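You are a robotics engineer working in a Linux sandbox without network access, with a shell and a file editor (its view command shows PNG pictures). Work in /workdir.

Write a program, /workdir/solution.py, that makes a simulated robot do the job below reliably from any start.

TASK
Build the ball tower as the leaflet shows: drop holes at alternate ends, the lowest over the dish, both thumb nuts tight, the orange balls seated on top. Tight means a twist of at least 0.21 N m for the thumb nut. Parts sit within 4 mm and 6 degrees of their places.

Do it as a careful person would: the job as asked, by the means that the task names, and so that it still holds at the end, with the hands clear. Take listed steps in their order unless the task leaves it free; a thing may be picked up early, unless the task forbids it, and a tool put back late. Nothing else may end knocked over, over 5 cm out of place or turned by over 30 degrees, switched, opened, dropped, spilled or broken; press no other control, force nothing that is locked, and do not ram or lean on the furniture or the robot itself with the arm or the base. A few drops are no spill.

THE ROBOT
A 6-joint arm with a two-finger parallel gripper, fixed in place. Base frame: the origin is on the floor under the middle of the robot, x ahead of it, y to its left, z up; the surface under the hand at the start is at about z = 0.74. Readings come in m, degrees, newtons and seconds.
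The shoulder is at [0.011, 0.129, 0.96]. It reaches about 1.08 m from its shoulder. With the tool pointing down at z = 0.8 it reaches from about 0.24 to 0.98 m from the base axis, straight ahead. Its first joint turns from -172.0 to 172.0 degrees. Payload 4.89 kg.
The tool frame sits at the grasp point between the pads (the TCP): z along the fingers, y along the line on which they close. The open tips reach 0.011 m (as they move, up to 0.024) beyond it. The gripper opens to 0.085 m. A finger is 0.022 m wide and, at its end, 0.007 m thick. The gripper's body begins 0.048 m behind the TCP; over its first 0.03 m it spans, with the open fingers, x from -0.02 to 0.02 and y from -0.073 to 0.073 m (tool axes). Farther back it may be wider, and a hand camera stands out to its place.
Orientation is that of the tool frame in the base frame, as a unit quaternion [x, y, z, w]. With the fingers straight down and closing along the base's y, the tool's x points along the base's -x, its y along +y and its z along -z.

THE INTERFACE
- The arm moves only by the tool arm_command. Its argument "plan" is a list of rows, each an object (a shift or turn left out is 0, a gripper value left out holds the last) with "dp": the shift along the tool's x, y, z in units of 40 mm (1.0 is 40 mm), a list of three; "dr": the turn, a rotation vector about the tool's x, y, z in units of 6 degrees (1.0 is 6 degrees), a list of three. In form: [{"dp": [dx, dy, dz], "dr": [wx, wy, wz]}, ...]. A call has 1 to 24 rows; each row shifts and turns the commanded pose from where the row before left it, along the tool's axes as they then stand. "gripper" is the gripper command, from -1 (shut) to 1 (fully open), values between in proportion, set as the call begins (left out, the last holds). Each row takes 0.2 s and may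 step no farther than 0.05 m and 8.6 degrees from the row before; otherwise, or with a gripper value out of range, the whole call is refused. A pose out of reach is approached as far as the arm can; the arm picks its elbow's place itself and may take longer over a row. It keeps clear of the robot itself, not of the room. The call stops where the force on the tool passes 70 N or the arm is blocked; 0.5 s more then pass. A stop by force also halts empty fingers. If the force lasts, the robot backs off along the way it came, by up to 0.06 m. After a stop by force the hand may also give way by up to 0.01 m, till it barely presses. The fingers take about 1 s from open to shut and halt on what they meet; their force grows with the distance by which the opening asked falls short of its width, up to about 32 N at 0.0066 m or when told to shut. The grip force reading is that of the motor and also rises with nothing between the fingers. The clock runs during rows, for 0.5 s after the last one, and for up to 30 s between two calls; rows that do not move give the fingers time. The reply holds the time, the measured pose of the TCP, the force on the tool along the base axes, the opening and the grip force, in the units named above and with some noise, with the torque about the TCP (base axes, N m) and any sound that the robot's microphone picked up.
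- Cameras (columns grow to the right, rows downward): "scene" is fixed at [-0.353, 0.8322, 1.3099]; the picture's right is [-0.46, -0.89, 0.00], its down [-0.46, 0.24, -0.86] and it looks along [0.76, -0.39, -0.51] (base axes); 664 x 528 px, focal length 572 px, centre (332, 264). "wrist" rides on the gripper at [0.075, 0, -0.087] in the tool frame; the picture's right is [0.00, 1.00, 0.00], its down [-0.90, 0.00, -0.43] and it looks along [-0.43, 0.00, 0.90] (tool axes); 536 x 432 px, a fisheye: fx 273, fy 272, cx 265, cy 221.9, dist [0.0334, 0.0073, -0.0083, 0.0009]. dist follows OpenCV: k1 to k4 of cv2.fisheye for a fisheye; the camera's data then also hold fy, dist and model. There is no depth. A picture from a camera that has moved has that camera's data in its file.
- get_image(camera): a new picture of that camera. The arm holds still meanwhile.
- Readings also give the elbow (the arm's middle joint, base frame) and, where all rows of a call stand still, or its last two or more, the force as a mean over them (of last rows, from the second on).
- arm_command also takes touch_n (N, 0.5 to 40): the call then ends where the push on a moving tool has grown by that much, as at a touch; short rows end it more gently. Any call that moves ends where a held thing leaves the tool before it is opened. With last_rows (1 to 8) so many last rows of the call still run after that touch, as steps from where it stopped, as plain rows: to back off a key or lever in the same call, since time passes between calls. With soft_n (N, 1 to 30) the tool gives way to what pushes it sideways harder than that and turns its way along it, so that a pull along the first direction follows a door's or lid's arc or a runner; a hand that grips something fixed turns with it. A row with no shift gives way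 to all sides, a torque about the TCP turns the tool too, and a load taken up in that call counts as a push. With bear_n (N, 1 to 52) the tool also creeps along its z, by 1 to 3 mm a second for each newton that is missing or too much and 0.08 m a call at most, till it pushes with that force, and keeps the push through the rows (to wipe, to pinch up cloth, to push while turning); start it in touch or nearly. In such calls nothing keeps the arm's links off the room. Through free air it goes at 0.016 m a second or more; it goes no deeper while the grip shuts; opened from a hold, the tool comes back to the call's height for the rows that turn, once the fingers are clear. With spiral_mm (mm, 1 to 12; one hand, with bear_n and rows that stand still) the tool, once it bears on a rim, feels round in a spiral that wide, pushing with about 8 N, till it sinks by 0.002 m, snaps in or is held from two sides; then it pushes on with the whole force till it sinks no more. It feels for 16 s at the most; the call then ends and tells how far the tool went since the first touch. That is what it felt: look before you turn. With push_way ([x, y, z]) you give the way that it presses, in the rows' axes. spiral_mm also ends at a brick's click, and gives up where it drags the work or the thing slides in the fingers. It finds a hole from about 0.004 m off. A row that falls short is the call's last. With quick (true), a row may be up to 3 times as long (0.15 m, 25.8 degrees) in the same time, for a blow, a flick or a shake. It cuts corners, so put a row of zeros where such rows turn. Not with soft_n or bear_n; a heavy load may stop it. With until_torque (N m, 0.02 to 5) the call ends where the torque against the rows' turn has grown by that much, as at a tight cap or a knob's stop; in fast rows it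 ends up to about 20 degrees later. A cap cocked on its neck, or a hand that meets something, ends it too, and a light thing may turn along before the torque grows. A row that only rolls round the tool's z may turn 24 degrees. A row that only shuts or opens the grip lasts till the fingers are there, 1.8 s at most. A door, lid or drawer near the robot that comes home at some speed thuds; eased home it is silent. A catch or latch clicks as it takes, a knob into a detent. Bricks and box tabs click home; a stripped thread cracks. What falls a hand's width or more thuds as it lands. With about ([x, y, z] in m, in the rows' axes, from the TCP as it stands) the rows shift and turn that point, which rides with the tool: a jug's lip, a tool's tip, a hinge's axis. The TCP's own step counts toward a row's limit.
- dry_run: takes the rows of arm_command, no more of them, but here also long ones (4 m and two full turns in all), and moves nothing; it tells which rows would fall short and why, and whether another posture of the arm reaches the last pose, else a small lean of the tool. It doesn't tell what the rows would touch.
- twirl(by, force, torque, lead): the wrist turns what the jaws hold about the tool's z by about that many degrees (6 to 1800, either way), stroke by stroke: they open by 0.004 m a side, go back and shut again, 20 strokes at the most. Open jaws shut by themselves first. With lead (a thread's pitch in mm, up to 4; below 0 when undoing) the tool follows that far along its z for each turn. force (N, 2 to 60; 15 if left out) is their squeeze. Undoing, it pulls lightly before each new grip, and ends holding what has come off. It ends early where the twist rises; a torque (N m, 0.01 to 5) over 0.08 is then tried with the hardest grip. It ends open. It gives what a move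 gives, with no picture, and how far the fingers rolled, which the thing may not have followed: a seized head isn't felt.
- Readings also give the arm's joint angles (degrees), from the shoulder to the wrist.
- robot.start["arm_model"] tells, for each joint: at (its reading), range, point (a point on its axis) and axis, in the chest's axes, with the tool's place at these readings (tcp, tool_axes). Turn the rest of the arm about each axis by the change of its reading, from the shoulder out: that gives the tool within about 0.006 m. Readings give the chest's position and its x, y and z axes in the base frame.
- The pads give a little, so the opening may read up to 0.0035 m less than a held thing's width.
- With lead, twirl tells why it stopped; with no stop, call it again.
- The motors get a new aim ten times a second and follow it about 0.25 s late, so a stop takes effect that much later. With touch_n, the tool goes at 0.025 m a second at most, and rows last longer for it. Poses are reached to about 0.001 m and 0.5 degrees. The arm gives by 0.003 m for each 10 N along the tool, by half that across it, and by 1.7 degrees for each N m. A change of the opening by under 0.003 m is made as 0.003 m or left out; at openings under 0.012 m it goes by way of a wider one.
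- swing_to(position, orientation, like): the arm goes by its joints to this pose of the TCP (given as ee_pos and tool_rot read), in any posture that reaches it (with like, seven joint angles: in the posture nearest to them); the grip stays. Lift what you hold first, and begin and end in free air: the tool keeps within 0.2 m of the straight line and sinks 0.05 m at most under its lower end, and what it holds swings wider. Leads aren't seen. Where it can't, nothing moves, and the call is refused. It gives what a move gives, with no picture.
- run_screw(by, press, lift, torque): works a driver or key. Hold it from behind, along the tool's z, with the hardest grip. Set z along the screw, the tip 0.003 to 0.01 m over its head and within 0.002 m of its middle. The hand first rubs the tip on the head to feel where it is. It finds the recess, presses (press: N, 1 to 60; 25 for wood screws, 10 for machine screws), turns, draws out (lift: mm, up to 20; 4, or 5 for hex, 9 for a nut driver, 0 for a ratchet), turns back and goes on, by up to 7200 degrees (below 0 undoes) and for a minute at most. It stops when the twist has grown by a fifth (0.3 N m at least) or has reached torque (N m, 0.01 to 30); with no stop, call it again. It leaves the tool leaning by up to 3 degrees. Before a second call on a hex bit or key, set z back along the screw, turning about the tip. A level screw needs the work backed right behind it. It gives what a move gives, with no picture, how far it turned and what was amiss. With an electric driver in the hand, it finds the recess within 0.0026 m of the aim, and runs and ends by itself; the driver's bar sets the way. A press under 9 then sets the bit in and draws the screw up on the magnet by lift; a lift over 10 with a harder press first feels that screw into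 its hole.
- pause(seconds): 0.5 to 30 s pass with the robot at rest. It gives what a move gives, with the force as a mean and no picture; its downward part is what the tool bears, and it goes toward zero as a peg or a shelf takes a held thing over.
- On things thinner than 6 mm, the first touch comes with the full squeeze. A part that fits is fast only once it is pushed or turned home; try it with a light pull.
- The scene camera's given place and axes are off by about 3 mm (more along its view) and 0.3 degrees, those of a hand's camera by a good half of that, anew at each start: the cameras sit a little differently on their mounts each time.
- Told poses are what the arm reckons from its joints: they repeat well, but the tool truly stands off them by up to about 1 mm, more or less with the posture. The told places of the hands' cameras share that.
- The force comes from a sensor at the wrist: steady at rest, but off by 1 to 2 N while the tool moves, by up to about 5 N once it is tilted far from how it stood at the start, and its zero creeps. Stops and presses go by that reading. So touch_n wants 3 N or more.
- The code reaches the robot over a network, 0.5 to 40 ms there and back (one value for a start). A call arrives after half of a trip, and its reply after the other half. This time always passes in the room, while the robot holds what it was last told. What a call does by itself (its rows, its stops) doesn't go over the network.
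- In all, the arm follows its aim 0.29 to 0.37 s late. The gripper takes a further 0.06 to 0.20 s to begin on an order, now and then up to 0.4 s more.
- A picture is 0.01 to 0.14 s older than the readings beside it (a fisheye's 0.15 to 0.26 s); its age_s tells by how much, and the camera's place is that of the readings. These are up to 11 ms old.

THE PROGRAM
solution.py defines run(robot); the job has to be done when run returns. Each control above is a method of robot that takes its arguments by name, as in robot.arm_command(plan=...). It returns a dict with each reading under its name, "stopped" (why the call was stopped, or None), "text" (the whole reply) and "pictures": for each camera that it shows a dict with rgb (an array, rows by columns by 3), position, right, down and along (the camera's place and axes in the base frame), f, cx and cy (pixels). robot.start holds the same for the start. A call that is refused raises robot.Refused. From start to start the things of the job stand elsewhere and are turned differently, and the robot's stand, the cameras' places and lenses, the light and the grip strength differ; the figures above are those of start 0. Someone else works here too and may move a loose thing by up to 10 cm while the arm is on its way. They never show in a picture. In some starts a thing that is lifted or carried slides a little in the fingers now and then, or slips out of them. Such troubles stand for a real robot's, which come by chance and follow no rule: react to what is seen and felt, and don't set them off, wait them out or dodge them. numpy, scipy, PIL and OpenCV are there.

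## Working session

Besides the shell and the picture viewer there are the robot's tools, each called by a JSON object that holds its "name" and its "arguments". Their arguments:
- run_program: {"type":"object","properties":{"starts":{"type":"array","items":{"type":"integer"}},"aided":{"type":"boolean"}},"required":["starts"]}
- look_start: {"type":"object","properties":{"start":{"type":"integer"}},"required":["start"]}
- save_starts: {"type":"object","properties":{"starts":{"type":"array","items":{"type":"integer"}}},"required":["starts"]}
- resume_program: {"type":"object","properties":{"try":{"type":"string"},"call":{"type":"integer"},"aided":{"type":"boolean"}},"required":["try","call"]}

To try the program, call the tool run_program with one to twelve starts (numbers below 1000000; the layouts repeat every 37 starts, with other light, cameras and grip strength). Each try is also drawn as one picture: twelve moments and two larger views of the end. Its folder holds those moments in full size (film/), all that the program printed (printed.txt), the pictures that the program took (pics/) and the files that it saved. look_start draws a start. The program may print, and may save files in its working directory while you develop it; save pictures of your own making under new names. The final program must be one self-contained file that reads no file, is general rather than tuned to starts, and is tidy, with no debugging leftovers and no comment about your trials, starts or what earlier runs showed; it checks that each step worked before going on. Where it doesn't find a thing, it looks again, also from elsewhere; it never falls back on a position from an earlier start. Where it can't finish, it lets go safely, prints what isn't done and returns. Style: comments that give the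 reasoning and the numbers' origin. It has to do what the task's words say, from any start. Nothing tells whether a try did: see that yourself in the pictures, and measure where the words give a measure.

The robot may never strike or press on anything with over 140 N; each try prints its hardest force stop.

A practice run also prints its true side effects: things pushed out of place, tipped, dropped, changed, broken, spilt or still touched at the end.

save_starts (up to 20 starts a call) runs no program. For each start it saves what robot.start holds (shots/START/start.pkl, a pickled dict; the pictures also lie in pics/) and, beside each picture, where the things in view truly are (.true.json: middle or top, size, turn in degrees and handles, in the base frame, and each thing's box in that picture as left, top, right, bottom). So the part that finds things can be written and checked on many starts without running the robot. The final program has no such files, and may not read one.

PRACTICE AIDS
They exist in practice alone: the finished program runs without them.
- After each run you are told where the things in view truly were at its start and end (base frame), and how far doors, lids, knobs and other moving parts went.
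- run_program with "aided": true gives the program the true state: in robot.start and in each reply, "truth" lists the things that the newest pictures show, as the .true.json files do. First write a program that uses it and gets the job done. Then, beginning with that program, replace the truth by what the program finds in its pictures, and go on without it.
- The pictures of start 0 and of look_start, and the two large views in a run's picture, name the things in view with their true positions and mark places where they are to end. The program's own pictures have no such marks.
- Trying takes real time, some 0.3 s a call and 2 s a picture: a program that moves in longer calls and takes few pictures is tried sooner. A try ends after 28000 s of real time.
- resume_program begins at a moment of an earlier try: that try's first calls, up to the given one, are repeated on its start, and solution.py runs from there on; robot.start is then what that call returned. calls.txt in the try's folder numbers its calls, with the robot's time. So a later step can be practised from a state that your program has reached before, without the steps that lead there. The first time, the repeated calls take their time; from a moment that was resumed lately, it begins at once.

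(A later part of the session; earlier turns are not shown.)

```bash
cd /workdir && cat src/f_work.py
```

```text
# --------------------------------------------------------------------------------------
# Looking, travelling, picking up and putting down
# --------------------------------------------------------------------------------------

class Worker:
    """The arm, its camera and what is known of the bench."""

    def __init__(self, robot):
        self.robot, self.arm = robot, Arm(robot)
        self.kin, self.bench = self.arm.kin, Bench(self.arm.kin)
        self.mount = Mount(robot.start["pictures"]["wrist"], self.arm.p, self.arm.frame)
        self.held = self.grip = None        # the part in the fingers, in the tool's frame, and how

    def look(self):
        picture = self.robot.get_image(camera="wrist")["pictures"]["wrist"]
        return View(picture, self.arm.p, self.arm.gap, self.mount)

    def bulk(self, gap):
        """Balls that cover the hand and what it holds."""
        balls = list(hand_balls(gap))
        if self.held and self.held.kind in ROUND:
            radius, height = ROUND[self.held.kind]
            balls.append([*self.held.centre, np.hypot(radius, height / 2)])
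        elif self.held:
            balls += [[*self.held.at(x, 0, self.held.height / 2), 0.021] for x in np.linspace(-0.108, 0.108, 11)]
        return np.array(balls)

    def check_hold(self):
        """The pads give by up to 3.5 mm; fingers that are closer than that hold nothing."""
        if self.held and self.arm.gap < self.grip.width - 0.0045:
            name, self.held = self.held.name, None
            say(self, 'LOST at', self.arm.p, end=' ')
            raise Mishap("the %s is not in the fingers" % name)

    def move(self, point, frame=None, **options):
        """In a straight line. False if it ended at a touch."""
        arrived = self.arm.line(point, frame, **options)
        if self.held and not arrived:
            self.arm.wait(2)
        self.check_hold()
        return arrived

    def follow(self, path, **options):
        if not self.arm.through(path, **options):
            why = self.arm.stopped
            self.arm.wait(2)
            self.check_hold()
            raise Mishap("the arm was " + why)

    def carry_low(self, point, frame):
        """Carries the held part just above the things on the table, to a pose or to a roomy place near it.

        Should it slip out there, it lands gently and the right way up.
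        """
        arm, bench = self.arm, self.bench
        balls, solids, ends = self.bulk(arm.gap), bench.solids(), np.array([arm.q, self.kin.joints(point, frame)[0]])
        middle, length = frame @ self.held.centre, frame @ self.held.frame[:, 0] * (self.held.kind in BOXES)
        spots = np.vstack([bench.table_spots - middle, arm.p]) * [1, 1, 0] + arm.p[2] * UP
        under = spots + middle + np.linspace(-0.11, 0.11, 5)[:, None, None] * length
        costs = (np.linalg.norm((spots - point)[:, :2], axis=1) + 0.2 * np.linalg.norm(spots - arm.p, axis=1)
                 + 2 * np.maximum(0, 0.04 - bench.margin(under, solids).min(0))
                 + 3 * np.maximum(0, 0.08 - bench.margin(under, [bench.base.solid()]).min(0)))
        goals = [point] * int(point[2] < TRAVEL - 0.15)
        while len(goals) < 25 and costs.min() < costs[-1] - 0.02:
            goals.append(spots[np.argmin(costs)])
            costs[:-1][np.linalg.norm(spots[:-1] - goals[-1], axis=1) < 0.035] = np.inf
        for goal in goals:
            for path in level_paths(self.kin, arm.p, arm.frame, goal, frame):
                # The clutter's height is not known for sure, so the way does not lead over it.
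                points, frames = self.kin.pose(path)
                centres = points[:, None] + np.einsum("nij,mj->nmi", frames, balls[:, :3])
                room = np.min(bench.room(centres) - balls[:, 3] + np.maximum(0, centres[..., 2] - TABLE - 0.1), 1)
                if (room.min() >= min(0, room[0]) and is_clear(self.kin, path, balls, solids, ends)
                        and route(self.kin, path[-1], ends[1], balls, solids)):
                    say(self, 'low', round(1000 * np.linalg.norm(goal - arm.p)), round(1000 * np.hypot(*(goal - point)[:2])), end=' ')
                    return self.follow(path, step=0.021 if self.held.kind == "ball" else 0.042)

    def travel(self, point, frame, gap=None, still=3):
        """To a pose by a clear way. False if there is none."""
        arm, goal = self.arm, self.kin.joints(point, frame)[0]
        if np.isnan(goal[0]):
            return False
        if self.held and arm.p[2] < TRAVEL - 0.15:
            self.carry_low(point, frame)
        stops = route(self.kin, arm.q, goal, self.bulk(max(gap or 0, arm.gap)), self.bench.solids())
        if stops is None:
            return False
        for q in stops:
            if q is goal or np.abs(q - goal).max() > 1 and np.abs(q - arm.q).max() > 1:
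                self.follow(joint_line(arm.q, q), still=still * (q is goal), gap=gap)
        self.check_hold()
        return True

    def go(self, point, frame, **options):
        if not self.travel(point, frame, **options):
            raise Mishap("there is no clear way to %s" % np.round(point, 2))

    def view_from(self, point, azimuth):
        """A list with the picture from this place, or an empty one if the hand cannot get there."""
        if not self.travel(point, hand_frame(azimuth), gap=None if self.held else OPEN):
            return []
        view = self.look()
        return [view.without(self.held.carried(view.tcp, view.frame).solid()) if self.held else view]

    def sweep(self, rings):
        """Pictures from above, on arcs round the robot that face where the scene camera is aimed."""
        scene = self.robot.start["pictures"]["scene"]
        middle = self.kin.polar(scene["position"] + scene["along"] * (0.85 - scene["position"][2]) / scene["along"][2])[1]
        return [view for radius, azimuths in rings for azimuth in middle + np.array(azimuths)
                for view in self.view_from(self.kin.at(radius, azimuth, TRAVEL), azimuth + 180)]

    def views_about(self, part, point):
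        """Pictures of a part from its four sides, with the hand at about this point."""
        azimuths = sorted(part.yaw + np.arange(4) * 90, key=lambda a: wrap(a - 180 - self.kin.polar(point)[1]))
        return [view for azimuth in azimuths for view in self.view_from(point - 0.02 * heading(azimuth), azimuth)]

    def views_of_base(self):
        return self.views_about(self.bench.base, self.bench.base.origin + 0.285 * UP)

    def views_round(self, point):
        """Three pictures of the table about a point."""
        radius, azimuth = self.kin.polar(point)
        radius = np.clip(radius, 0.42, 0.8)
        places = [(radius, azimuth - 4 / radius), (radius - 0.1, azimuth), (radius, azimuth + 4 / radius)]
        return [view for place in places for view in self.view_from(self.kin.at(*place, TRAVEL), place[1] + 180)]

    def survey(self):
        """Finds the kit, and on the way how the camera really sits on the hand."""
        bench = self.bench
        self.move([*self.arm.p[:2], TRAVEL])
        views = []
        for rings in SWEEPS:
            views += self.sweep(rings)
            # Till the mount is known, two views do not agree, so each thing is fitted in one.
            large = find({"leaflet": 2, "base": 1, "board": 1, "ramp": 4, "bar": 1}, views, [], agreeing=1)
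            if any(part.kind == "base" for part in large):
                break
        else:
            raise Failed("the tower's base is nowhere to be seen")
        bench.base = Tower(next(part for part in large if part.kind == "base"))
        bench.things = [part for part in large if part.kind != "base"]
        rolled = self.views_of_base()
        calibrate([(part, steepest(views, part.centre, 4) + steepest(rolled, part.centre, 4))
                   for part in large if part.kind != "leaflet"], self.mount)
        views += rolled
        bench.base = fit(bench.base, steepest(views, bench.base.centre, 4))
        bench.things = find({**KIT, "base": 0, "leaflet": 2, "board": 1}, views, [bench.base])
        bench.note_clutter(views)

    def find_base(self):
        """Looks for the base where it was, else about that place, else all over the bench. Gives the pictures."""
        bench = self.bench
        views = self.views_of_base()
        for look_further in (lambda: [], lambda: self.views_round(bench.base.origin), lambda: self.sweep(SWEEPS[0])):
            views += look_further()
            for guess in [bench.base] + (find({"base": 1}, views, []) if views else []):
                tower = copy.copy(bench.base)
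                tower.origin, tower.frame = guess.origin, guess.frame
                seen_in = steepest(views, tower.centre, 4)
                tower = fit(tower, seen_in) if seen_in else None
                if tower and tower.match > 0.5:
                    bench.base = tower
                    return views
        raise Failed("the tower's base is nowhere to be seen")

    def inspect(self, guess):
        """The fallen part that this is taken for, as it shows from close by; None if it is no such part."""
        radius, azimuth = self.kin.polar(guess.centre)
        beyond_reach, views = max(0, radius - 0.86), []
        for height in (0.09, 0.14, 0.21, 0.32)[guess.kind in BOXES:]:
            if len(views) < 2:
                views += self.views_about(guess, self.kin.at(radius - beyond_reach, azimuth, TABLE + height + beyond_reach))
        if not views:
            return None
        part = identify(guess, views)
        if guess.kind == "spacer" and part.match < 0.5:
            part = fit_streak(guess, views) if guess.rolled else None
        say(self, 'inspect', guess.name, guess.centre * 1000, round(guess.tilt), guess.match, len(views), '->', part and (part.centre * 1000, round(part.tilt), round(part.match, 2)))
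        return part if part and part.match > (0.2 if part.rolled else 0.42) else None

    def review(self, views):
        """Forgets the parts that these pictures show to be gone, and looks for all that are missing."""
        bench, base = self.bench, self.bench.base
        past_tower = [view.without(base.stack_solid()) for view in views]
        for part in list(bench.things):
            seen_in = [view for view in steepest(past_tower, part.centre) if unit(view.eye - part.centre)[2] > 0.85]
            if part.kind in KIT and len(seen_in) == 3 and refit(part, seen_in).match < 0.35:
                say(self, 'gone', part.name, refit(part, seen_in).match)
                bench.things.remove(part)
        # What is not on the table may have fallen onto the base or onto another part.
        for on_top, kind in itertools.product((False, True), KIT if views else ()):
            known = bench.things + base.parts() + [base]
            missing = KIT[kind] - sum(part.kind == kind for part in known)
            if missing > 0 and (kind in ROUND or not on_top):
                supports = [part for part in known if on_top and part.kind in KIT and part.kind in BOXES and not part.lying]
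                finds = find({kind: missing + 2}, views if on_top else past_tower, known, supports=supports, fallen=True)
                # One on a rod is not loose, and what lies amid the clutter is most likely part of that.
                finds = [part for part in finds if min(rod.distance(part.centre) for rod in base.solids()[:2]) > 0]
                finds.sort(key=lambda part: bench.room(part.centre) < 0.006)
                say(self, 'missing', kind, missing, [(p.centre * 1000, round(p.tilt), round(p.match, 2), round(bench.room(p.centre) * 1000)) for p in finds])
                bench.things += itertools.islice(filter(None, map(self.inspect, finds)), missing)

    def loose(self, name):
        """The loose parts of this name; if none is known, the bench is searched."""
        for rings in [None] + SWEEPS:
            if rings:
                self.review(self.sweep(rings))
            parts = [part for part in self.bench.things if part.name == name]
            if parts:
                return parts
        raise Failed("no %s is to be seen" % name)

    def fit_held(self, view, just_taken=False):
        """Measures how the part sits in the fingers now: it may have slid down, or swung about the pads."""
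        rest = self.held.carried(view.tcp, view.frame)
        pads, closing, up = view.tcp + 0.015 * view.frame[:, 2], view.frame[:, 1], way_up(view.frame)
        axes = np.array([np.cross(closing, up), closing, up])

        def fitted(guess, across, down):
            return fit(guess, [view], block_diag([[across], [0.001], [down]] * axes, [[1.0], [3.0], [0.5]] * axes), pivot=pads)

        # One picture does not tell how far off a small part is. Just taken, it may sit a little beside
        # where it was thought to; any more than that, and any later change, is a slide.
        small = rest.kind in ROUND
        best = fitted(rest, 0.002, 0.0001)
        if not (small and just_taken and best.match > 0.6 and np.linalg.norm(best.centre - rest.centre) < 0.0018):
            best = fitted(rest, *((0.0001, 0.004) if small else (0.005, 0.0015)))
        if best.match < 0.6:
            # A part that was gripped askew may also have turned square to the pads.
            face = rest.frame[:, 2 if small else 1 + np.argmin(np.abs(closing @ rest.frame)[1:])]
            skew = np.degrees(np.arcsin(face @ closing)) * unit(np.cross(closing, face))
            squares = (0, 1) if 3 < np.linalg.norm(skew) < 45 else (0,)
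            for square, sink, swung in itertools.product(squares, (0, 0.004, 0.008, 0.013, -0.006, -0.013), (0, 6, -6, 13, -13, 21, -21)):
                guess = rest.moved(np.append(-sink * up, swung * closing + square * skew), pads)
                other = fitted(guess, 0.0005 if small else 0.005, 0.003)
                best = other if other.match > best.match + 0.08 else best
        d = best.in_tool(view.tcp, view.frame)
        say(self, 'held', best.match, (d.centre - self.held.centre) * 1000, turn_between(self.held.frame, d.frame) @ self.held.frame.T, end=' ')
        self.held = best.in_tool(view.tcp, view.frame)
        return best

    def take(self, part, grip):
        """Picks a part up and lifts it clear of the table."""
        arm, up = self.arm, way_up(grip.frame)
        self.go(grip.point + HOVER * up, grip.frame, gap=grip.opening)
        views = [self.look()]
        seen = refit(grip.part, views)
        if part.rolled and seen.match < 0.5:
            # Seen aslant, a lying spacer has no gleam, only a faint outline.
            seen = fit(grip.part, views)
        self.bench.things.remove(part)
        say(self, 'take', part.name, round(part.tilt), np.degrees(np.arcsin(grip.frame[2, :2])).round(), seen.match, (seen.centre - part.centre)[:2] * 1000, end=' ')
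        if seen.match < (0.2 if part.rolled else 0.3 if part.lying else 0.4):
            raise Mishap("the %s is not where it was" % part.name)
        point, frame = hand_pose(grip.held, seen)
        self.bench.failed_grips.append(grip)
        if not self.move(point, frame, step=0.005, touch_n=7) and arm.p[2] > point[2] + 0.002:
            raise Mishap("the fingers came down on something beside the %s" % part.name)
        # Asked for 10 mm less than the width, the fingers press with their full force.
        arm.wait(4, gap=max(0, grip.width - 0.01))
        self.grip, self.held = grip, seen.in_tool(arm.p, arm.frame)
        self.held.origin[1] -= self.held.at(grip.spot)[1]
        say(self, 'gap', arm.gap * 1000, arm.reply['grasp_force'], end=' ')
        self.move(point + HOVER * UP, step=0.012, still=3)
        self.bench.failed_grips.pop()
        self.fit_held(self.look(), just_taken=True)

    def let_go(self, rise):
        self.held = None
        self.arm.wait(4, gap=self.grip.opening)
        self.move(self.arm.p + rise * way_up(self.arm.frame), step=0.015, still=3)

    def touch_down(self, point, frame):
        """Brings the held part down on the table, which it should meet with the hand at this pose."""
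        arm, bench = self.arm, self.bench
        self.go(point + HOVER * way_up(frame), frame)
        self.move(point + 0.015 * UP, frame, step=0.008, touch_n=7)
        self.move(point - 0.006 * UP, frame, step=0.004, touch_n=4)
        say(self, 'put', (arm.p[2] - point[2]) * 1000)
        if arm.p[2] > point[2] + 0.009:
            bench.table_spots = bench.table_spots[np.hypot(*(bench.table_spots - point).T[:2]) > 0.06]
            raise Mishap("something is in the way of putting the %s down" % self.held.name)

    def put_down(self, spots):
        """Puts the held part on the table, at one of these spots."""
        spot, _ = self.bench.best_pose(self.held, spots, self.grip.opening, HOVER)
        self.touch_down(*hand_pose(self.held, spot))
        self.let_go(HOVER)
        if spot.lying:
            self.review(self.views_round(spot.centre))
        else:
            self.bench.things.append(spot)

    def turn_over(self, part, spots):
        """Turns a long part that lies on its back end over end, onto one of these spots. False if there is no room."""
        arm, bench = self.arm, self.bench

        def troubles(held, gap):
            ways = [swing(held, spot) for spot in spots]
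            return [bench.trouble(points[::7], frames[::7], gap, HOVER, bench.solids(but=part)).max() for points, frames in ways]

        grip = choose_grip(bench, part, end_grips(part), lambda held, gap: min(troubles(held, gap), default=np.inf))
        if grip:
            self.take(part, grip)
            spot = spots[np.argmin(troubles(self.held, grip.opening))]
            points, frames = swing(self.held, spot)
            self.touch_down(points[0], frames[0])
            arm.follow(points[1:] + np.linspace(1, 0, len(points) - 1)[:, None] * (arm.p - points[0]), frames[1:])
            say(self, 'swung', arm.stopped, arm.force, arm.gap * 1000, end=' ')
            self.move(arm.p - 0.025 * UP, step=0.004, touch_n=7)
            say(self, (arm.p[2] - points[-1, 2]) * 1000)
            self.let_go(HOVER)
            self.review(self.views_round(spot.centre))
        return grip is not None

    def bring_near(self, parts, grip_for):
        """Stands one of these parts on a spot where grip_for finds a grip for it.

        Where the hand cannot turn a lying one that far, or it is too hemmed in, it is first put down halfway:
        a round part on its side, a long one on an edge from which it tips flat. The bar would not stay
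        on its legs that way, so it is tipped onto its back.
        """
        bench = self.bench
        for halfway, part in itertools.product((False, True), parts):
            tilts = {"ramp": (45, -45), "bar": (135, -135)}.get(part.kind, (90,)) * part.lying if halfway else (0,)
            usable = (spot for tilt in tilts for spot in itertools.islice(bench.free_spots(part, tilt), 8 if halfway else 40)
                      if halfway or grip_for(spot))
            spots = [way for spot in itertools.islice(usable, 4 if part.kind in ROUND else 16) for way in turned_ways(spot)]
            if part.kind in BOXES and abs(part.tilt) > 135:
                if not halfway and self.turn_over(part, spots):
                    return
            elif spots:
                grip = choose_grip(bench, part, loose_grips(part, spots[0].tilt),
                                   lambda held, gap: bench.best_pose(held, spots, gap, HOVER, but=part)[1])
                if grip:
                    self.take(part, grip)
                    self.put_down(spots)
                    return
        raise Failed("the %s lies where the hand cannot get at it" % parts[0].name)
```

```bash
cd /workdir && cat src/g_build.py src/z_run.py; cat t/dev.py t/e9.py t/e8.py
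```

```text
# --------------------------------------------------------------------------------------
# The steps of the leaflet
# --------------------------------------------------------------------------------------

def leaflet_places():
    """Where each part belongs, in the base's own frame and in the leaflet's order."""
    level = BOXES["base"][2]
    places = [Part("dish", [DROP_X, 0, level])]
    for count, name in enumerate(RAMPS):
        places += [Part("spacer", [x, 0, level]) for x in (-ROD_X, ROD_X)]
        level += ROUND["spacer"][1]
        places.append(Part("ramp", [0, 0, level], turn([0, 0, 180 * count]), name))
        level += BOXES["ramp"][2]
    places.append(Part("bar", [0, 0, level]))
    level += BOXES["bar"][2]
    places += [Part("nut", [x, 0, level]) for x in (-ROD_X, ROD_X)]
    places += [Part("ball", [x, 0, level - 0.004]) for x in SEATS_X]
    return places + [Part("funnel", [FUNNEL_X, 0, level - 0.008])]


# How well a part's outline has to match for it to count as in its place.
SEEN = {"dish": 0.5, "spacer": 0.36, "ramp": 0.5, "bar": 0.5, "nut": 0.36, "ball": 0.4, "funnel": 0.52}


def raised(place, height):
    """The same place, with the part's underside at this height above the floor."""
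    return Part(place.kind, [*place.origin[:2], height - TABLE], place.frame, place.name)


class Builder(Worker):
    """Builds the tower. Places are parts given in the base's own frame, so they follow the base."""

    def target(self, place):
        return place.carried(self.bench.base.origin, self.bench.base.frame)

    def pose(self, place, up=0.0):
        """Where the hand has to be for the held part to be so far above its place."""
        point, frame = hand_pose(self.held, self.target(place))
        return point + up * UP, frame

    def height_over(self, place):
        return self.arm.p[2] - self.pose(place)[0][2]

    def fetch(self, place, rise):
        """Takes a part for this place. Gives the place, turned to suit the arm."""
        bench, targets = self.bench, turned_ways(self.target(place))

        def grip_for(part):
            return choose_grip(bench, part, firm_grips(part), lambda held, gap: bench.best_pose(held, targets, gap, rise)[1])

        for _ in range(7):
            parts = sorted(self.loose(place.name), key=lambda part: (part.lying, self.kin.polar(part.origin)[0]))
            # One that has fallen onto the tower would be built in under the next level.
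            parts = [part for part in parts if floor_under(part.centre, [bench.base]) > TABLE] or parts
            for part in parts:
                grip = grip_for(part)
                if grip:
                    self.take(part, grip)
                    return bench.best_pose(self.held, targets, grip.opening, rise)[0].in_tool(bench.base.origin, bench.base.frame)
            self.bring_near(parts, grip_for)
        raise Failed("the %s cannot be gripped so that it can be built in" % place.name)

    def sight(self, place, up):
        """Measures the held part and the tower in the same pictures, so that the camera's errors cancel."""
        views = []
        # A long part would hide the rods, so it is held to one side of them and then to the other.
        for aside in (0.045, -0.045) if place.kind in BOXES else (0,):
            point, frame = self.pose(place, up)
            if self.travel(point + aside * frame[:, 1], frame):
                view = self.look()
                views.append(view.without(self.fit_held(view).solid()))
        if not views:
            raise Mishap("there is no clear way to the tower with the %s" % place.name)
        base = fit(self.bench.base, views)
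        say(self, 'sight', base.match, (base.origin - self.bench.base.origin)[:2] * 1000, end=' ')
        if base.match < 0.47:
            raise Mishap("the base is not where it was")
        if place.kind in ("spacer", "ramp", "bar", "nut"):
            base.rods_only = True
            base = fit(base, views, ON_TABLE * [[0.03], [0.03], [0.01]], (2.5, 1.5, 1.5))
            say(self, base.match, end=' ')
            base.rods_only = False
        self.bench.base = base

    def settle(self, point, frame):
        """Puts the hand within 0.35 mm of a pose, or as near as it will go.

        The arm steps on a grid of 1 mm and 0.5 degrees. A short detour with the tool
        turned shifts that grid, so each return ends with another error.
        """
        arm = self.arm
        self.move(point, frame, step=0.011, still=2)
        for count in range(8):
            twist = turn_between(frame, arm.frame)[2] * (self.held.kind in BOXES)
            if np.hypot(*(arm.p - point)[:2]) + ROD_X * abs(np.radians(twist)) < 0.00035 + 0.00004 * count:
                break
            first, second = turn(3 * heading(137 * count)), turn(3 * heading(137 * count + 90))
            arm.follow([point + 0.012 * UP, point + 0.012 * UP, point + 0.003 * UP, point],
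                       [first @ frame, second @ frame, frame, frame], still=2)
        self.check_hold()
        say(self, 'settle', count, (arm.p - point)[:2] * 1000, twist, end=' ')

    def wriggle(self, down):
        """Presses the part down a little while its holes are drawn round and across the rods."""
        arm, steps = self.arm, np.arange(1, 17)
        points = arm.p + 0.001 * heading(45 * steps) * (steps < 16)[:, None] - down * np.minimum(1, steps / 8)[:, None] * UP
        twists = 0.5 * np.sin(np.radians(112.5 * steps)) * (self.held.kind in BOXES)
        arm.follow(points, turn(twists[:, None] * UP) @ arm.frame, still=2)
        self.check_hold()

    def ease(self, free_force):
        """Steps away from whatever presses on the part's side. The holes have 1 mm of play."""
        for _ in range(4):
            push = (self.arm.force - free_force) * [1, 1, 0]
            if np.linalg.norm(push) < 1.2:
                break
            self.move(self.arm.p + 0.001 * unit(push), still=3)
            say(self, 'ease', self.arm.force - free_force, end=' ')

    def lift_level(self):
        """Lifts the part 3 mm off what it has caught on, and gives the height of that.

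        Caught at one end, a part swings in the fingers, so it is levelled about its higher end.
        """
        arm = self.arm
        arm.wait(2)
        held = self.fit_held(self.look())
        caught = held.at(np.copysign(ROD_X, held.frame[2, 0]) * (held.kind in BOXES), 0, 0)
        spin = turn(np.degrees(np.cross(held.frame[:, 2], UP)))
        self.move(caught + spin @ (arm.p - caught) + 0.003 * UP, spin @ arm.frame, step=0.004, still=3)
        say(self, 'level', np.degrees(np.cross(held.frame[:, 2], UP)), (caught[2] - ROD_TOP) * 1000, end=' ')
        return caught[2]

    def work_down(self, place, mouth):
        """Lowers a part to its place, and frees it where it catches. False if it will not go in."""
        arm, seat = self.arm, self.target(place).origin[2]
        line, frame, free_force = arm.p, arm.frame, arm.force
        # Ledges are passed wriggling. Long parts always catch on the step below the thread, so it is one.
        ledges, catches = [THREAD_END] * (place.kind in BOXES), 0
        while catches < 7:
            # Rows drift by the error of the tool's axes, so the way is taken in stages of 40 mm.
            height = seat + self.height_over(place)
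            ahead = [ledge + 0.002 for ledge in ledges if height - 0.04 < ledge < height - 0.001]
            goal = max(ahead + [height - 0.04, seat - 0.003])
            arrived = self.move([*line[:2], arm.p[2] + goal - height], frame, step=0.004, touch_n=6, still=3)
            say(self, '\n   down', self.height_over(place) * 1000, arm.force - free_force, arrived, end=' ')
            if self.height_over(place) < 0.003:
                return True
            if arrived and np.hypot(*(arm.force - free_force)[:2]) > 1.2:
                self.ease(free_force)
                line = arm.p
            # Under more than a light load the rods only sway along with a wriggle.
            for _ in range(2 if ahead and arrived else 0):
                if (arm.force - free_force)[2] < 4:
                    self.wriggle(0.002)
            if not arrived or (arm.force - free_force)[2] > 4:
                catches += 1
                if self.lift_level() > mouth - 0.005:
                    if mouth in ledges:
                        break
                    ledges.append(mouth)
                self.ease(free_force)
                line, frame = arm.p, arm.frame
        return False

    def thread(self, place, mouth=ROD_TOP):
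        """Brings the held part down over the rods, or into a hole whose mouth is at this height."""
        arm, over = self.arm, raised(place, mouth)
        for offset in SEARCH:
            self.sight(over, 0.034)
            point, frame = self.pose(over, 0.005)
            self.settle(point + offset @ [np.cross(UP, frame[:, 1]), frame[:, 1]], frame)
            if self.work_down(place, mouth):
                return
            self.move([*arm.p[:2], point[2] + 0.03], step=0.005)
        raise Mishap("the %s does not go in" % place.name)

    def add_threaded(self, place):
        """A spacer, ramp or bar."""
        if place.kind == "spacer":
            # The palm would meet the rod's top, so a spacer slides the rest of the way by itself.
            place = raised(place, ROD_TOP - 0.062)
        rise = ROD_TOP - self.target(place).origin[2] + 0.025
        self.thread(self.fetch(place, rise))
        self.let_go(rise)

    def add_funnel(self, place):
        self.thread(self.fetch(place, 0.045), TABLE + self.bench.base.stack)
        self.let_go(0.045)

    def add_loose(self, place):
        """The dish or a ball: lowered till it rests."""
        rise = max(0.04, ROD_TOP + 0.02 - self.target(place).origin[2])
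        place = self.fetch(place, rise)
        self.sight(place, rise)
        self.move(*self.pose(place, 0.016), step=0.005, touch_n=7, still=2)
        self.move(*self.pose(place, -0.006), step=0.002, touch_n=3.5, still=2)
        say(self, 'rest', self.height_over(place) * 1000)
        self.let_go(rise)

    def add_nut(self, place):
        """The nut slides over the rod's tip down to the thread, and is twirled from there."""
        arm = self.arm
        self.thread(self.fetch(raised(place, THREAD_START), 0.018))
        # The pads centre the nut one way; the other way it is where it was last seen in them.
        nut = Part("nut", [*(arm.p + self.held.centre[0] * arm.frame[:, 0])[:2], THREAD_START])
        self.held = None
        arm.wait(3, gap=self.grip.opening)
        self.tighten(place, nut)

    def tighten(self, place, nut):
        """Twirls a nut that is on its rod till it is tight. The open fingers are round it or above it."""
        arm = self.arm
        # Twirling turns about the tool's axis, so that has to be the rod's.
        grip = Grip(nut, nut.origin, hand_frame(bearing(arm.frame[:, 0])), self.grip.width, 0.005, self.grip.opening)
        self.move(grip.point, grip.frame, step=0.005, touch_n=7, still=2)
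        seated, rolled = grip.point[2] + self.target(place).origin[2] - nut.origin[2], 0
        # The pads slip at about 0.3 N m, so the last tries ask for little more than is needed.
        for torque in (0.26, 0.26, 0.26, 0.26, 0.225, 0.225):
            lead = np.clip((arm.p[2] - seated) * 1000 / 3, 0.01, PITCH)
            reply = arm.note(self.robot.twirl(by=1080, force=30, torque=torque, lead=float(lead)))
            rolled += reply["fingers rolled"]
            say(self, '\n  twirl', rolled, (arm.p[2] - seated) * 1000, arm.stopped, end=' ')
            if arm.stopped:
                break
        tight = "torque asked" in (arm.stopped or "")
        self.let_go(0.04)
        if not tight:
            raise Mishap("a thumb nut does not come tight")

    def finish_nut(self, place, views):
        """Tightens a nut that these pictures show on its rod. False if there is none."""
        heights = np.linspace(self.target(place).origin[2], THREAD_START, 4)
        nut = max((self.seen_at(raised(place, height), views) for height in heights), key=lambda nut: nut.match)
        say(self, 'on rod', nut.match, nut.origin[2] * 1000)
        if nut.match < SEEN["nut"]:
            return False
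        nut.origin[:2] = self.target(place).origin[:2]
        self.grip = choose_grip(self.bench, nut, firm_grips(nut), lambda held, gap: 0)
        if self.grip is None:
            raise Failed("the hand cannot get at a thumb nut on its rod")
        self.go(self.grip.point + 0.04 * UP, self.grip.frame, gap=self.grip.opening)
        self.tighten(place, nut)
        return self.is_seated(place, [self.look()])

    def seen_at(self, place, views):
        """The part of this place as the pictures show it. If it is not within 3.5 mm, it does not match."""
        target = self.target(place)
        target.shape = "nut on rod" if place.kind == "nut" else place.kind
        seen = fit(target, views)
        say(self, '%.2f/%.1f' % (seen.match, np.linalg.norm(seen.origin - target.origin) * 1000), end=' ')
        seen.match *= np.linalg.norm(seen.origin - target.origin) < 0.0035
        return seen

    def is_seated(self, place, views):
        """Whether any of these pictures shows the part in its place."""
        say(self, '\n SEATED', place.name, end=' ')
        seated = any(self.seen_at(place, [view]).match > SEEN[place.kind] for view in views)
        say(self, '')
        return seated

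    def add(self, place):
        {"spacer": self.add_threaded, "ramp": self.add_threaded, "bar": self.add_threaded,
         "nut": self.add_nut, "funnel": self.add_funnel}.get(place.kind, self.add_loose)(place)
        if not self.is_seated(place, [self.look()]):
            raise Mishap("the %s is not to be seen in its place" % place.name)

    def bring_base_in(self):
        """Nuts are twirled with the hand upright, which it cannot be beyond 0.865 m. So a base that
        stands too far off is drawn nearer, by less than the 5 cm that things may move."""
        arm, bench, base = self.arm, self.bench, self.bench.base

        def far_rod(tower):
            return max(self.kin.polar(tower.at(x, 0, 0))[0] for x in (-ROD_X, ROD_X))

        def margin(change):
            edges = np.vstack([base.moved(t * change).at(base_outline(UP)[:, :3]) for t in (0.5, 1)])
            return bench.margin(edges, [part.solid() for part in bench.things]).min()

        if far_rod(base) < 0.866 or base.built:
            return
        azimuth = self.kin.polar(base.origin)[1]
        changes = [np.append(-pull * heading(azimuth + skew), [0, 0, spin])
                   for pull in (0.03, 0.037, 0.044) for skew in range(-40, 41, 10) for spin in range(-20, 21, 5)]
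        change = min(changes, key=lambda change: far_rod(base.moved(change)) + abs(change[5]) / 1000
                     + 10 * max(0, 0.004 - margin(change)))
        say(self, 'base', change * [1000, 1000, 1, 1, 1, 1], margin(change), far_rod(base.moved(change)))
        goal = base.moved(change)
        others = [part.solid() for part in bench.things]
        grip = choose_grip(bench, base, firm_grips(base),
                           lambda held, gap: bench.trouble(*hand_poses(held, [goal]), gap, 0.12, others + goal.solids())[0])
        if grip is None:
            raise Failed("the base stands too far off, and the hand cannot get at it")
        self.go(grip.point + 0.12 * UP, grip.frame, gap=OPEN)
        bench.base = fit(base, [self.look()])
        point, frame = hand_pose(grip.held, bench.base)
        if bench.base.match < 0.4 or not self.move(point, frame, step=0.005, touch_n=7):
            raise Mishap("the base is not where it was")
        arm.wait(4, gap=grip.width - 0.007)
        self.move(*hand_pose(grip.held, goal), step=0.004, still=2)
        arm.wait(4, gap=OPEN)
        self.move(arm.p + 0.12 * UP, step=0.015, still=3)
        bench.base = goal
        self.find_base()
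        say(self, 'base', bench.base.match, (bench.base.origin - goal.origin) * 1000)

    def get_clear(self):
        """Straight up: off the rods, or away from the things on the table."""
        arm, base = self.arm, self.bench.base
        if not self.held:
            arm.wait(3, gap=max(arm.gap, self.grip.opening if self.grip else 0))
        by_tower = base and np.hypot(*(arm.p - base.origin)[:2]) < 0.14
        arm.line([*arm.p[:2], max(arm.p[2], ROD_TOP + 0.06 if by_tower else TABLE + 0.1)], step=0.01, still=2)

    def empty_hand(self):
        """Puts the held part down upright if that can be done, else as it was found."""
        if self.held:
            part = self.held.carried(self.arm.p, self.arm.frame)
            for tilt in (0, self.grip.part.tilt):
                spots = [way for spot in itertools.islice(self.bench.free_spots(part, tilt), 10) for way in turned_ways(spot)]
                if spots and self.bench.best_pose(self.held, spots, self.grip.opening, HOVER)[1] < np.inf:
                    return self.put_down(spots)
            raise Failed("there is no room to put the %s down" % part.name)

    def recover(self, place):
        """Gets the hand clear and empty and looks at the bench anew. True if the part is in place after all."""
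        bench, spot = self.bench, self.arm.p
        self.get_clear()
        views = self.find_base()
        self.empty_hand()
        self.review(views + self.views_round(spot))
        bench.things = [part for part in bench.things if np.linalg.norm(part.origin - self.target(place).origin) > 0.004]
        if sum(part.kind == place.kind for part in bench.things + bench.base.built) == KIT[place.kind]:
            return False
        return self.finish_nut(place, views) if place.kind == "nut" else self.is_seated(place, views)

    def build_in(self, place):
        for attempt in range(8):
            try:
                if not (attempt and self.recover(place)):
                    self.bring_base_in()
                    self.add(place)
                self.bench.base.built.append(place)
                return
            except Mishap as mishap:
                say(self, "\nMISHAP", mishap)
        raise Failed("the %s could not be built in" % place.name)

    def missing(self):
        """The places of the leaflet that are still to be filled."""
        built = self.bench.base.built if self.bench.base else []
        return [place for place in leaflet_places() if not any(np.allclose(place.origin, done.origin) for done in built)]

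    def build(self):
        for _ in range(3):
            for place in self.missing():
                self.build_in(place)
            # What only rests on top may have been brushed off since it was put there.
            views, base = self.find_base(), self.bench.base
            base.built = [place for place in base.built if place.kind not in ("ball", "funnel") or self.is_seated(place, views)]
            if not self.missing():
                return
        raise Failed("a part does not stay on top of the tower")

    def withdraw(self):
        """Puts down what is still in the fingers, and takes the hand up and away."""
        for _ in range(3):
            try:
                self.get_clear()
                self.empty_hand()
                self.go(self.kin.at(0.45, self.kin.polar(self.arm.p)[1], TRAVEL + 0.06), self.arm.frame)
                return
            except (Failed, self.robot.Refused):
                continue


def run(robot):
    builder = Builder(robot)
    try:
        builder.survey()
        builder.build()
        outcome = "The tower is built."
    except (Failed, robot.Refused) as reason:
        outcome = "Stopped: %s. Not built in: %s." % (reason, ", ".join(place.name for place in builder.missing()))
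    builder.withdraw()
    print(outcome)

import pickle,glob,time,os
np.set_printoptions(legacy='1.25',precision=2,suppress=True,linewidth=200)
def loaded(robot,cls=Worker):
    """dev only: a worker with the saved survey of this start"""
    s=int(os.getcwd().split('start')[1].split('_')[0]); f=sorted(glob.glob('/workdir/runs/0[014][812]_start%d/log.pkl'%s))[-1]
    w=cls(robot); m,L=pickle.load(open(f.replace('log.pkl','found.pkl'),'rb')); L0=pickle.load(open(f,'rb'))[0]; w.mount=Mount(*L0[0][1:4]); w.mount.set(m)
    F=[Part(k,o,fr,n) for k,o,fr,n,_ in L]; w.bench.base=Tower([p for p in F if p.kind=='base'][0]); w.bench.things=[p for p in F if p.kind!='base']
    V=[View(pic,p,gap,w.mount) for tag,pic,p,Fr,gap in L0 if tag in 'sb']; w.bench.note_clutter(V)
    w.arm.line([*w.arm.p[:2], TRAVEL]); return logged(w)
def dump(p): return p and (p.kind,p.origin,p.frame,p.name)
def state(w):
    b=w.bench; return dict(held=dump(w.held),base=dump(b.base),built=b.base and len(b.base.built),things=[dump(p) for p in b.things],mount=(w.mount.error,w.mount.told_place,w.mount.told_axes),
        grip=w.grip and dict(w.grip.__dict__,held=dump(w.grip.held),part=None),calls=w.robot.n,truth=w.robot.truth)
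class Counted:
    def __init__(s,r): s.r=r; s.n=0; s.truth=None; s.start=r.start; s.Refused=r.Refused
    def __getattr__(s,k):
        f=getattr(s.r,k)
        def g(**a):
            r=f(**a); s.n+=1; s.truth=r.get('truth')
            for l in r['text'].split('\n'):
                if l.startswith(('heard','the ')) and not (l=='heard: thud' and 'gripper' in a and a['gripper']>-.5): print('[%s]'%l[:50],end=' ')
            return r
        return g
def logged(w):
    w.nv=0; look=w.look; w.robot=w.arm.robot=Counted(w.robot)
    def lk(*a,**k):
        v=look(*a,**k); d=dict(v.data); d['rgb']=cv2.imencode('.png',d['rgb'])[1]
        pickle.dump((d,v.tcp,v.frame,w.arm.gap,state(w)),open('view%03d.pkl'%w.nv,'wb')); w.nv+=1
        if w.bench.map is not None and not os.path.exists('map.pkl'):
            b=w.bench; pickle.dump((b.map.corner,b.map.cell,b.map.height,np.float32(b.room_map),b.table_spots),open('map.pkl','wb'))
        return v
    w.look=lk; return w
def restore(w,folder,i):
    """dev only: the worker's knowledge as it was at picture i of a run"""
    st=pickle.load(open(folder+'/view%03d.pkl'%i,'rb'))[4]; b=w.bench; P=lambda d: d and Part(*d)
    w.mount.told_place,w.mount.told_axes=st['mount'][1:]; w.mount.set(st['mount'][0])
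    b.base=Tower(P(st['base'])); b.base.built=leaflet_places()[:st['built']]; b.things=[P(d) for d in st['things']]; w.held=P(st['held'])
    if st['grip']: w.grip=Grip.__new__(Grip); w.grip.__dict__.update(st['grip']); w.grip.held=P(w.grip.held)
    b.map=TopView.__new__(TopView); b.map.supports=(); b.map.corner,b.map.cell,b.map.height,b.room_map,b.table_spots=pickle.load(open(folder+'/map.pkl','rb')); return w
def say(w,*a,end='\n'):
    print(*[round(float(x),2) if isinstance(x,float) else x for x in a],end=end if end!='\n' else ' | t%.0f c%d v%d\n'%(w.arm.reply['time_s'],w.robot.n,w.nv-1))
class Again:
    """dev only: a robot whose start has the arm model also after a resume"""
    def __init__(s,robot):
        n=int(os.getcwd().split('start')[1].split('_')[0]); s.r=robot; s0=pickle.load(open('/workdir/shots/%d/start.pkl'%(n%37),'rb'))
        s.start={**s0,**robot.start,'pictures':s0['pictures']}
    def __getattr__(s,k): return getattr(s.r,k)

def run(robot):
    w=logged(Builder(robot)); t0=time.process_time()
    try:
        w.survey(); say(w,'survey',w.mount.error*[1e3,1e3,1e3,1,1,1],' '.join('%s%s%d'%(p.name[:3],'L'*int(p.lying),100*p.match) for p in w.bench.things))
        w.build(); res='DONE'
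    except Failed as e:
        res='FAILED %s'%e; say(w,res); w.look()
    w.withdraw()
    print(' '*3000); print(res,'cpu %.0f'%(time.process_time()-t0))

def run(robot):
    w=restore(logged(Builder(Again(robot))),'/workdir/runs/030_start39',17); arm=w.arm
    w.bench.base.built=leaflet_places()[:18]; b=w.bench.base
    try: w.build()
    except Failed as e: say(w,'FAILED',e); w.look()
    b=w.bench.base
    for az in (b.yaw+90,b.yaw-90):
        for lean in (50,40,30):
            if w.travel(b.at(FUNNEL_X,0,0)+.245*UP+.09*heading(az),hand_frame(az+180,-lean)): w.look(); break
```

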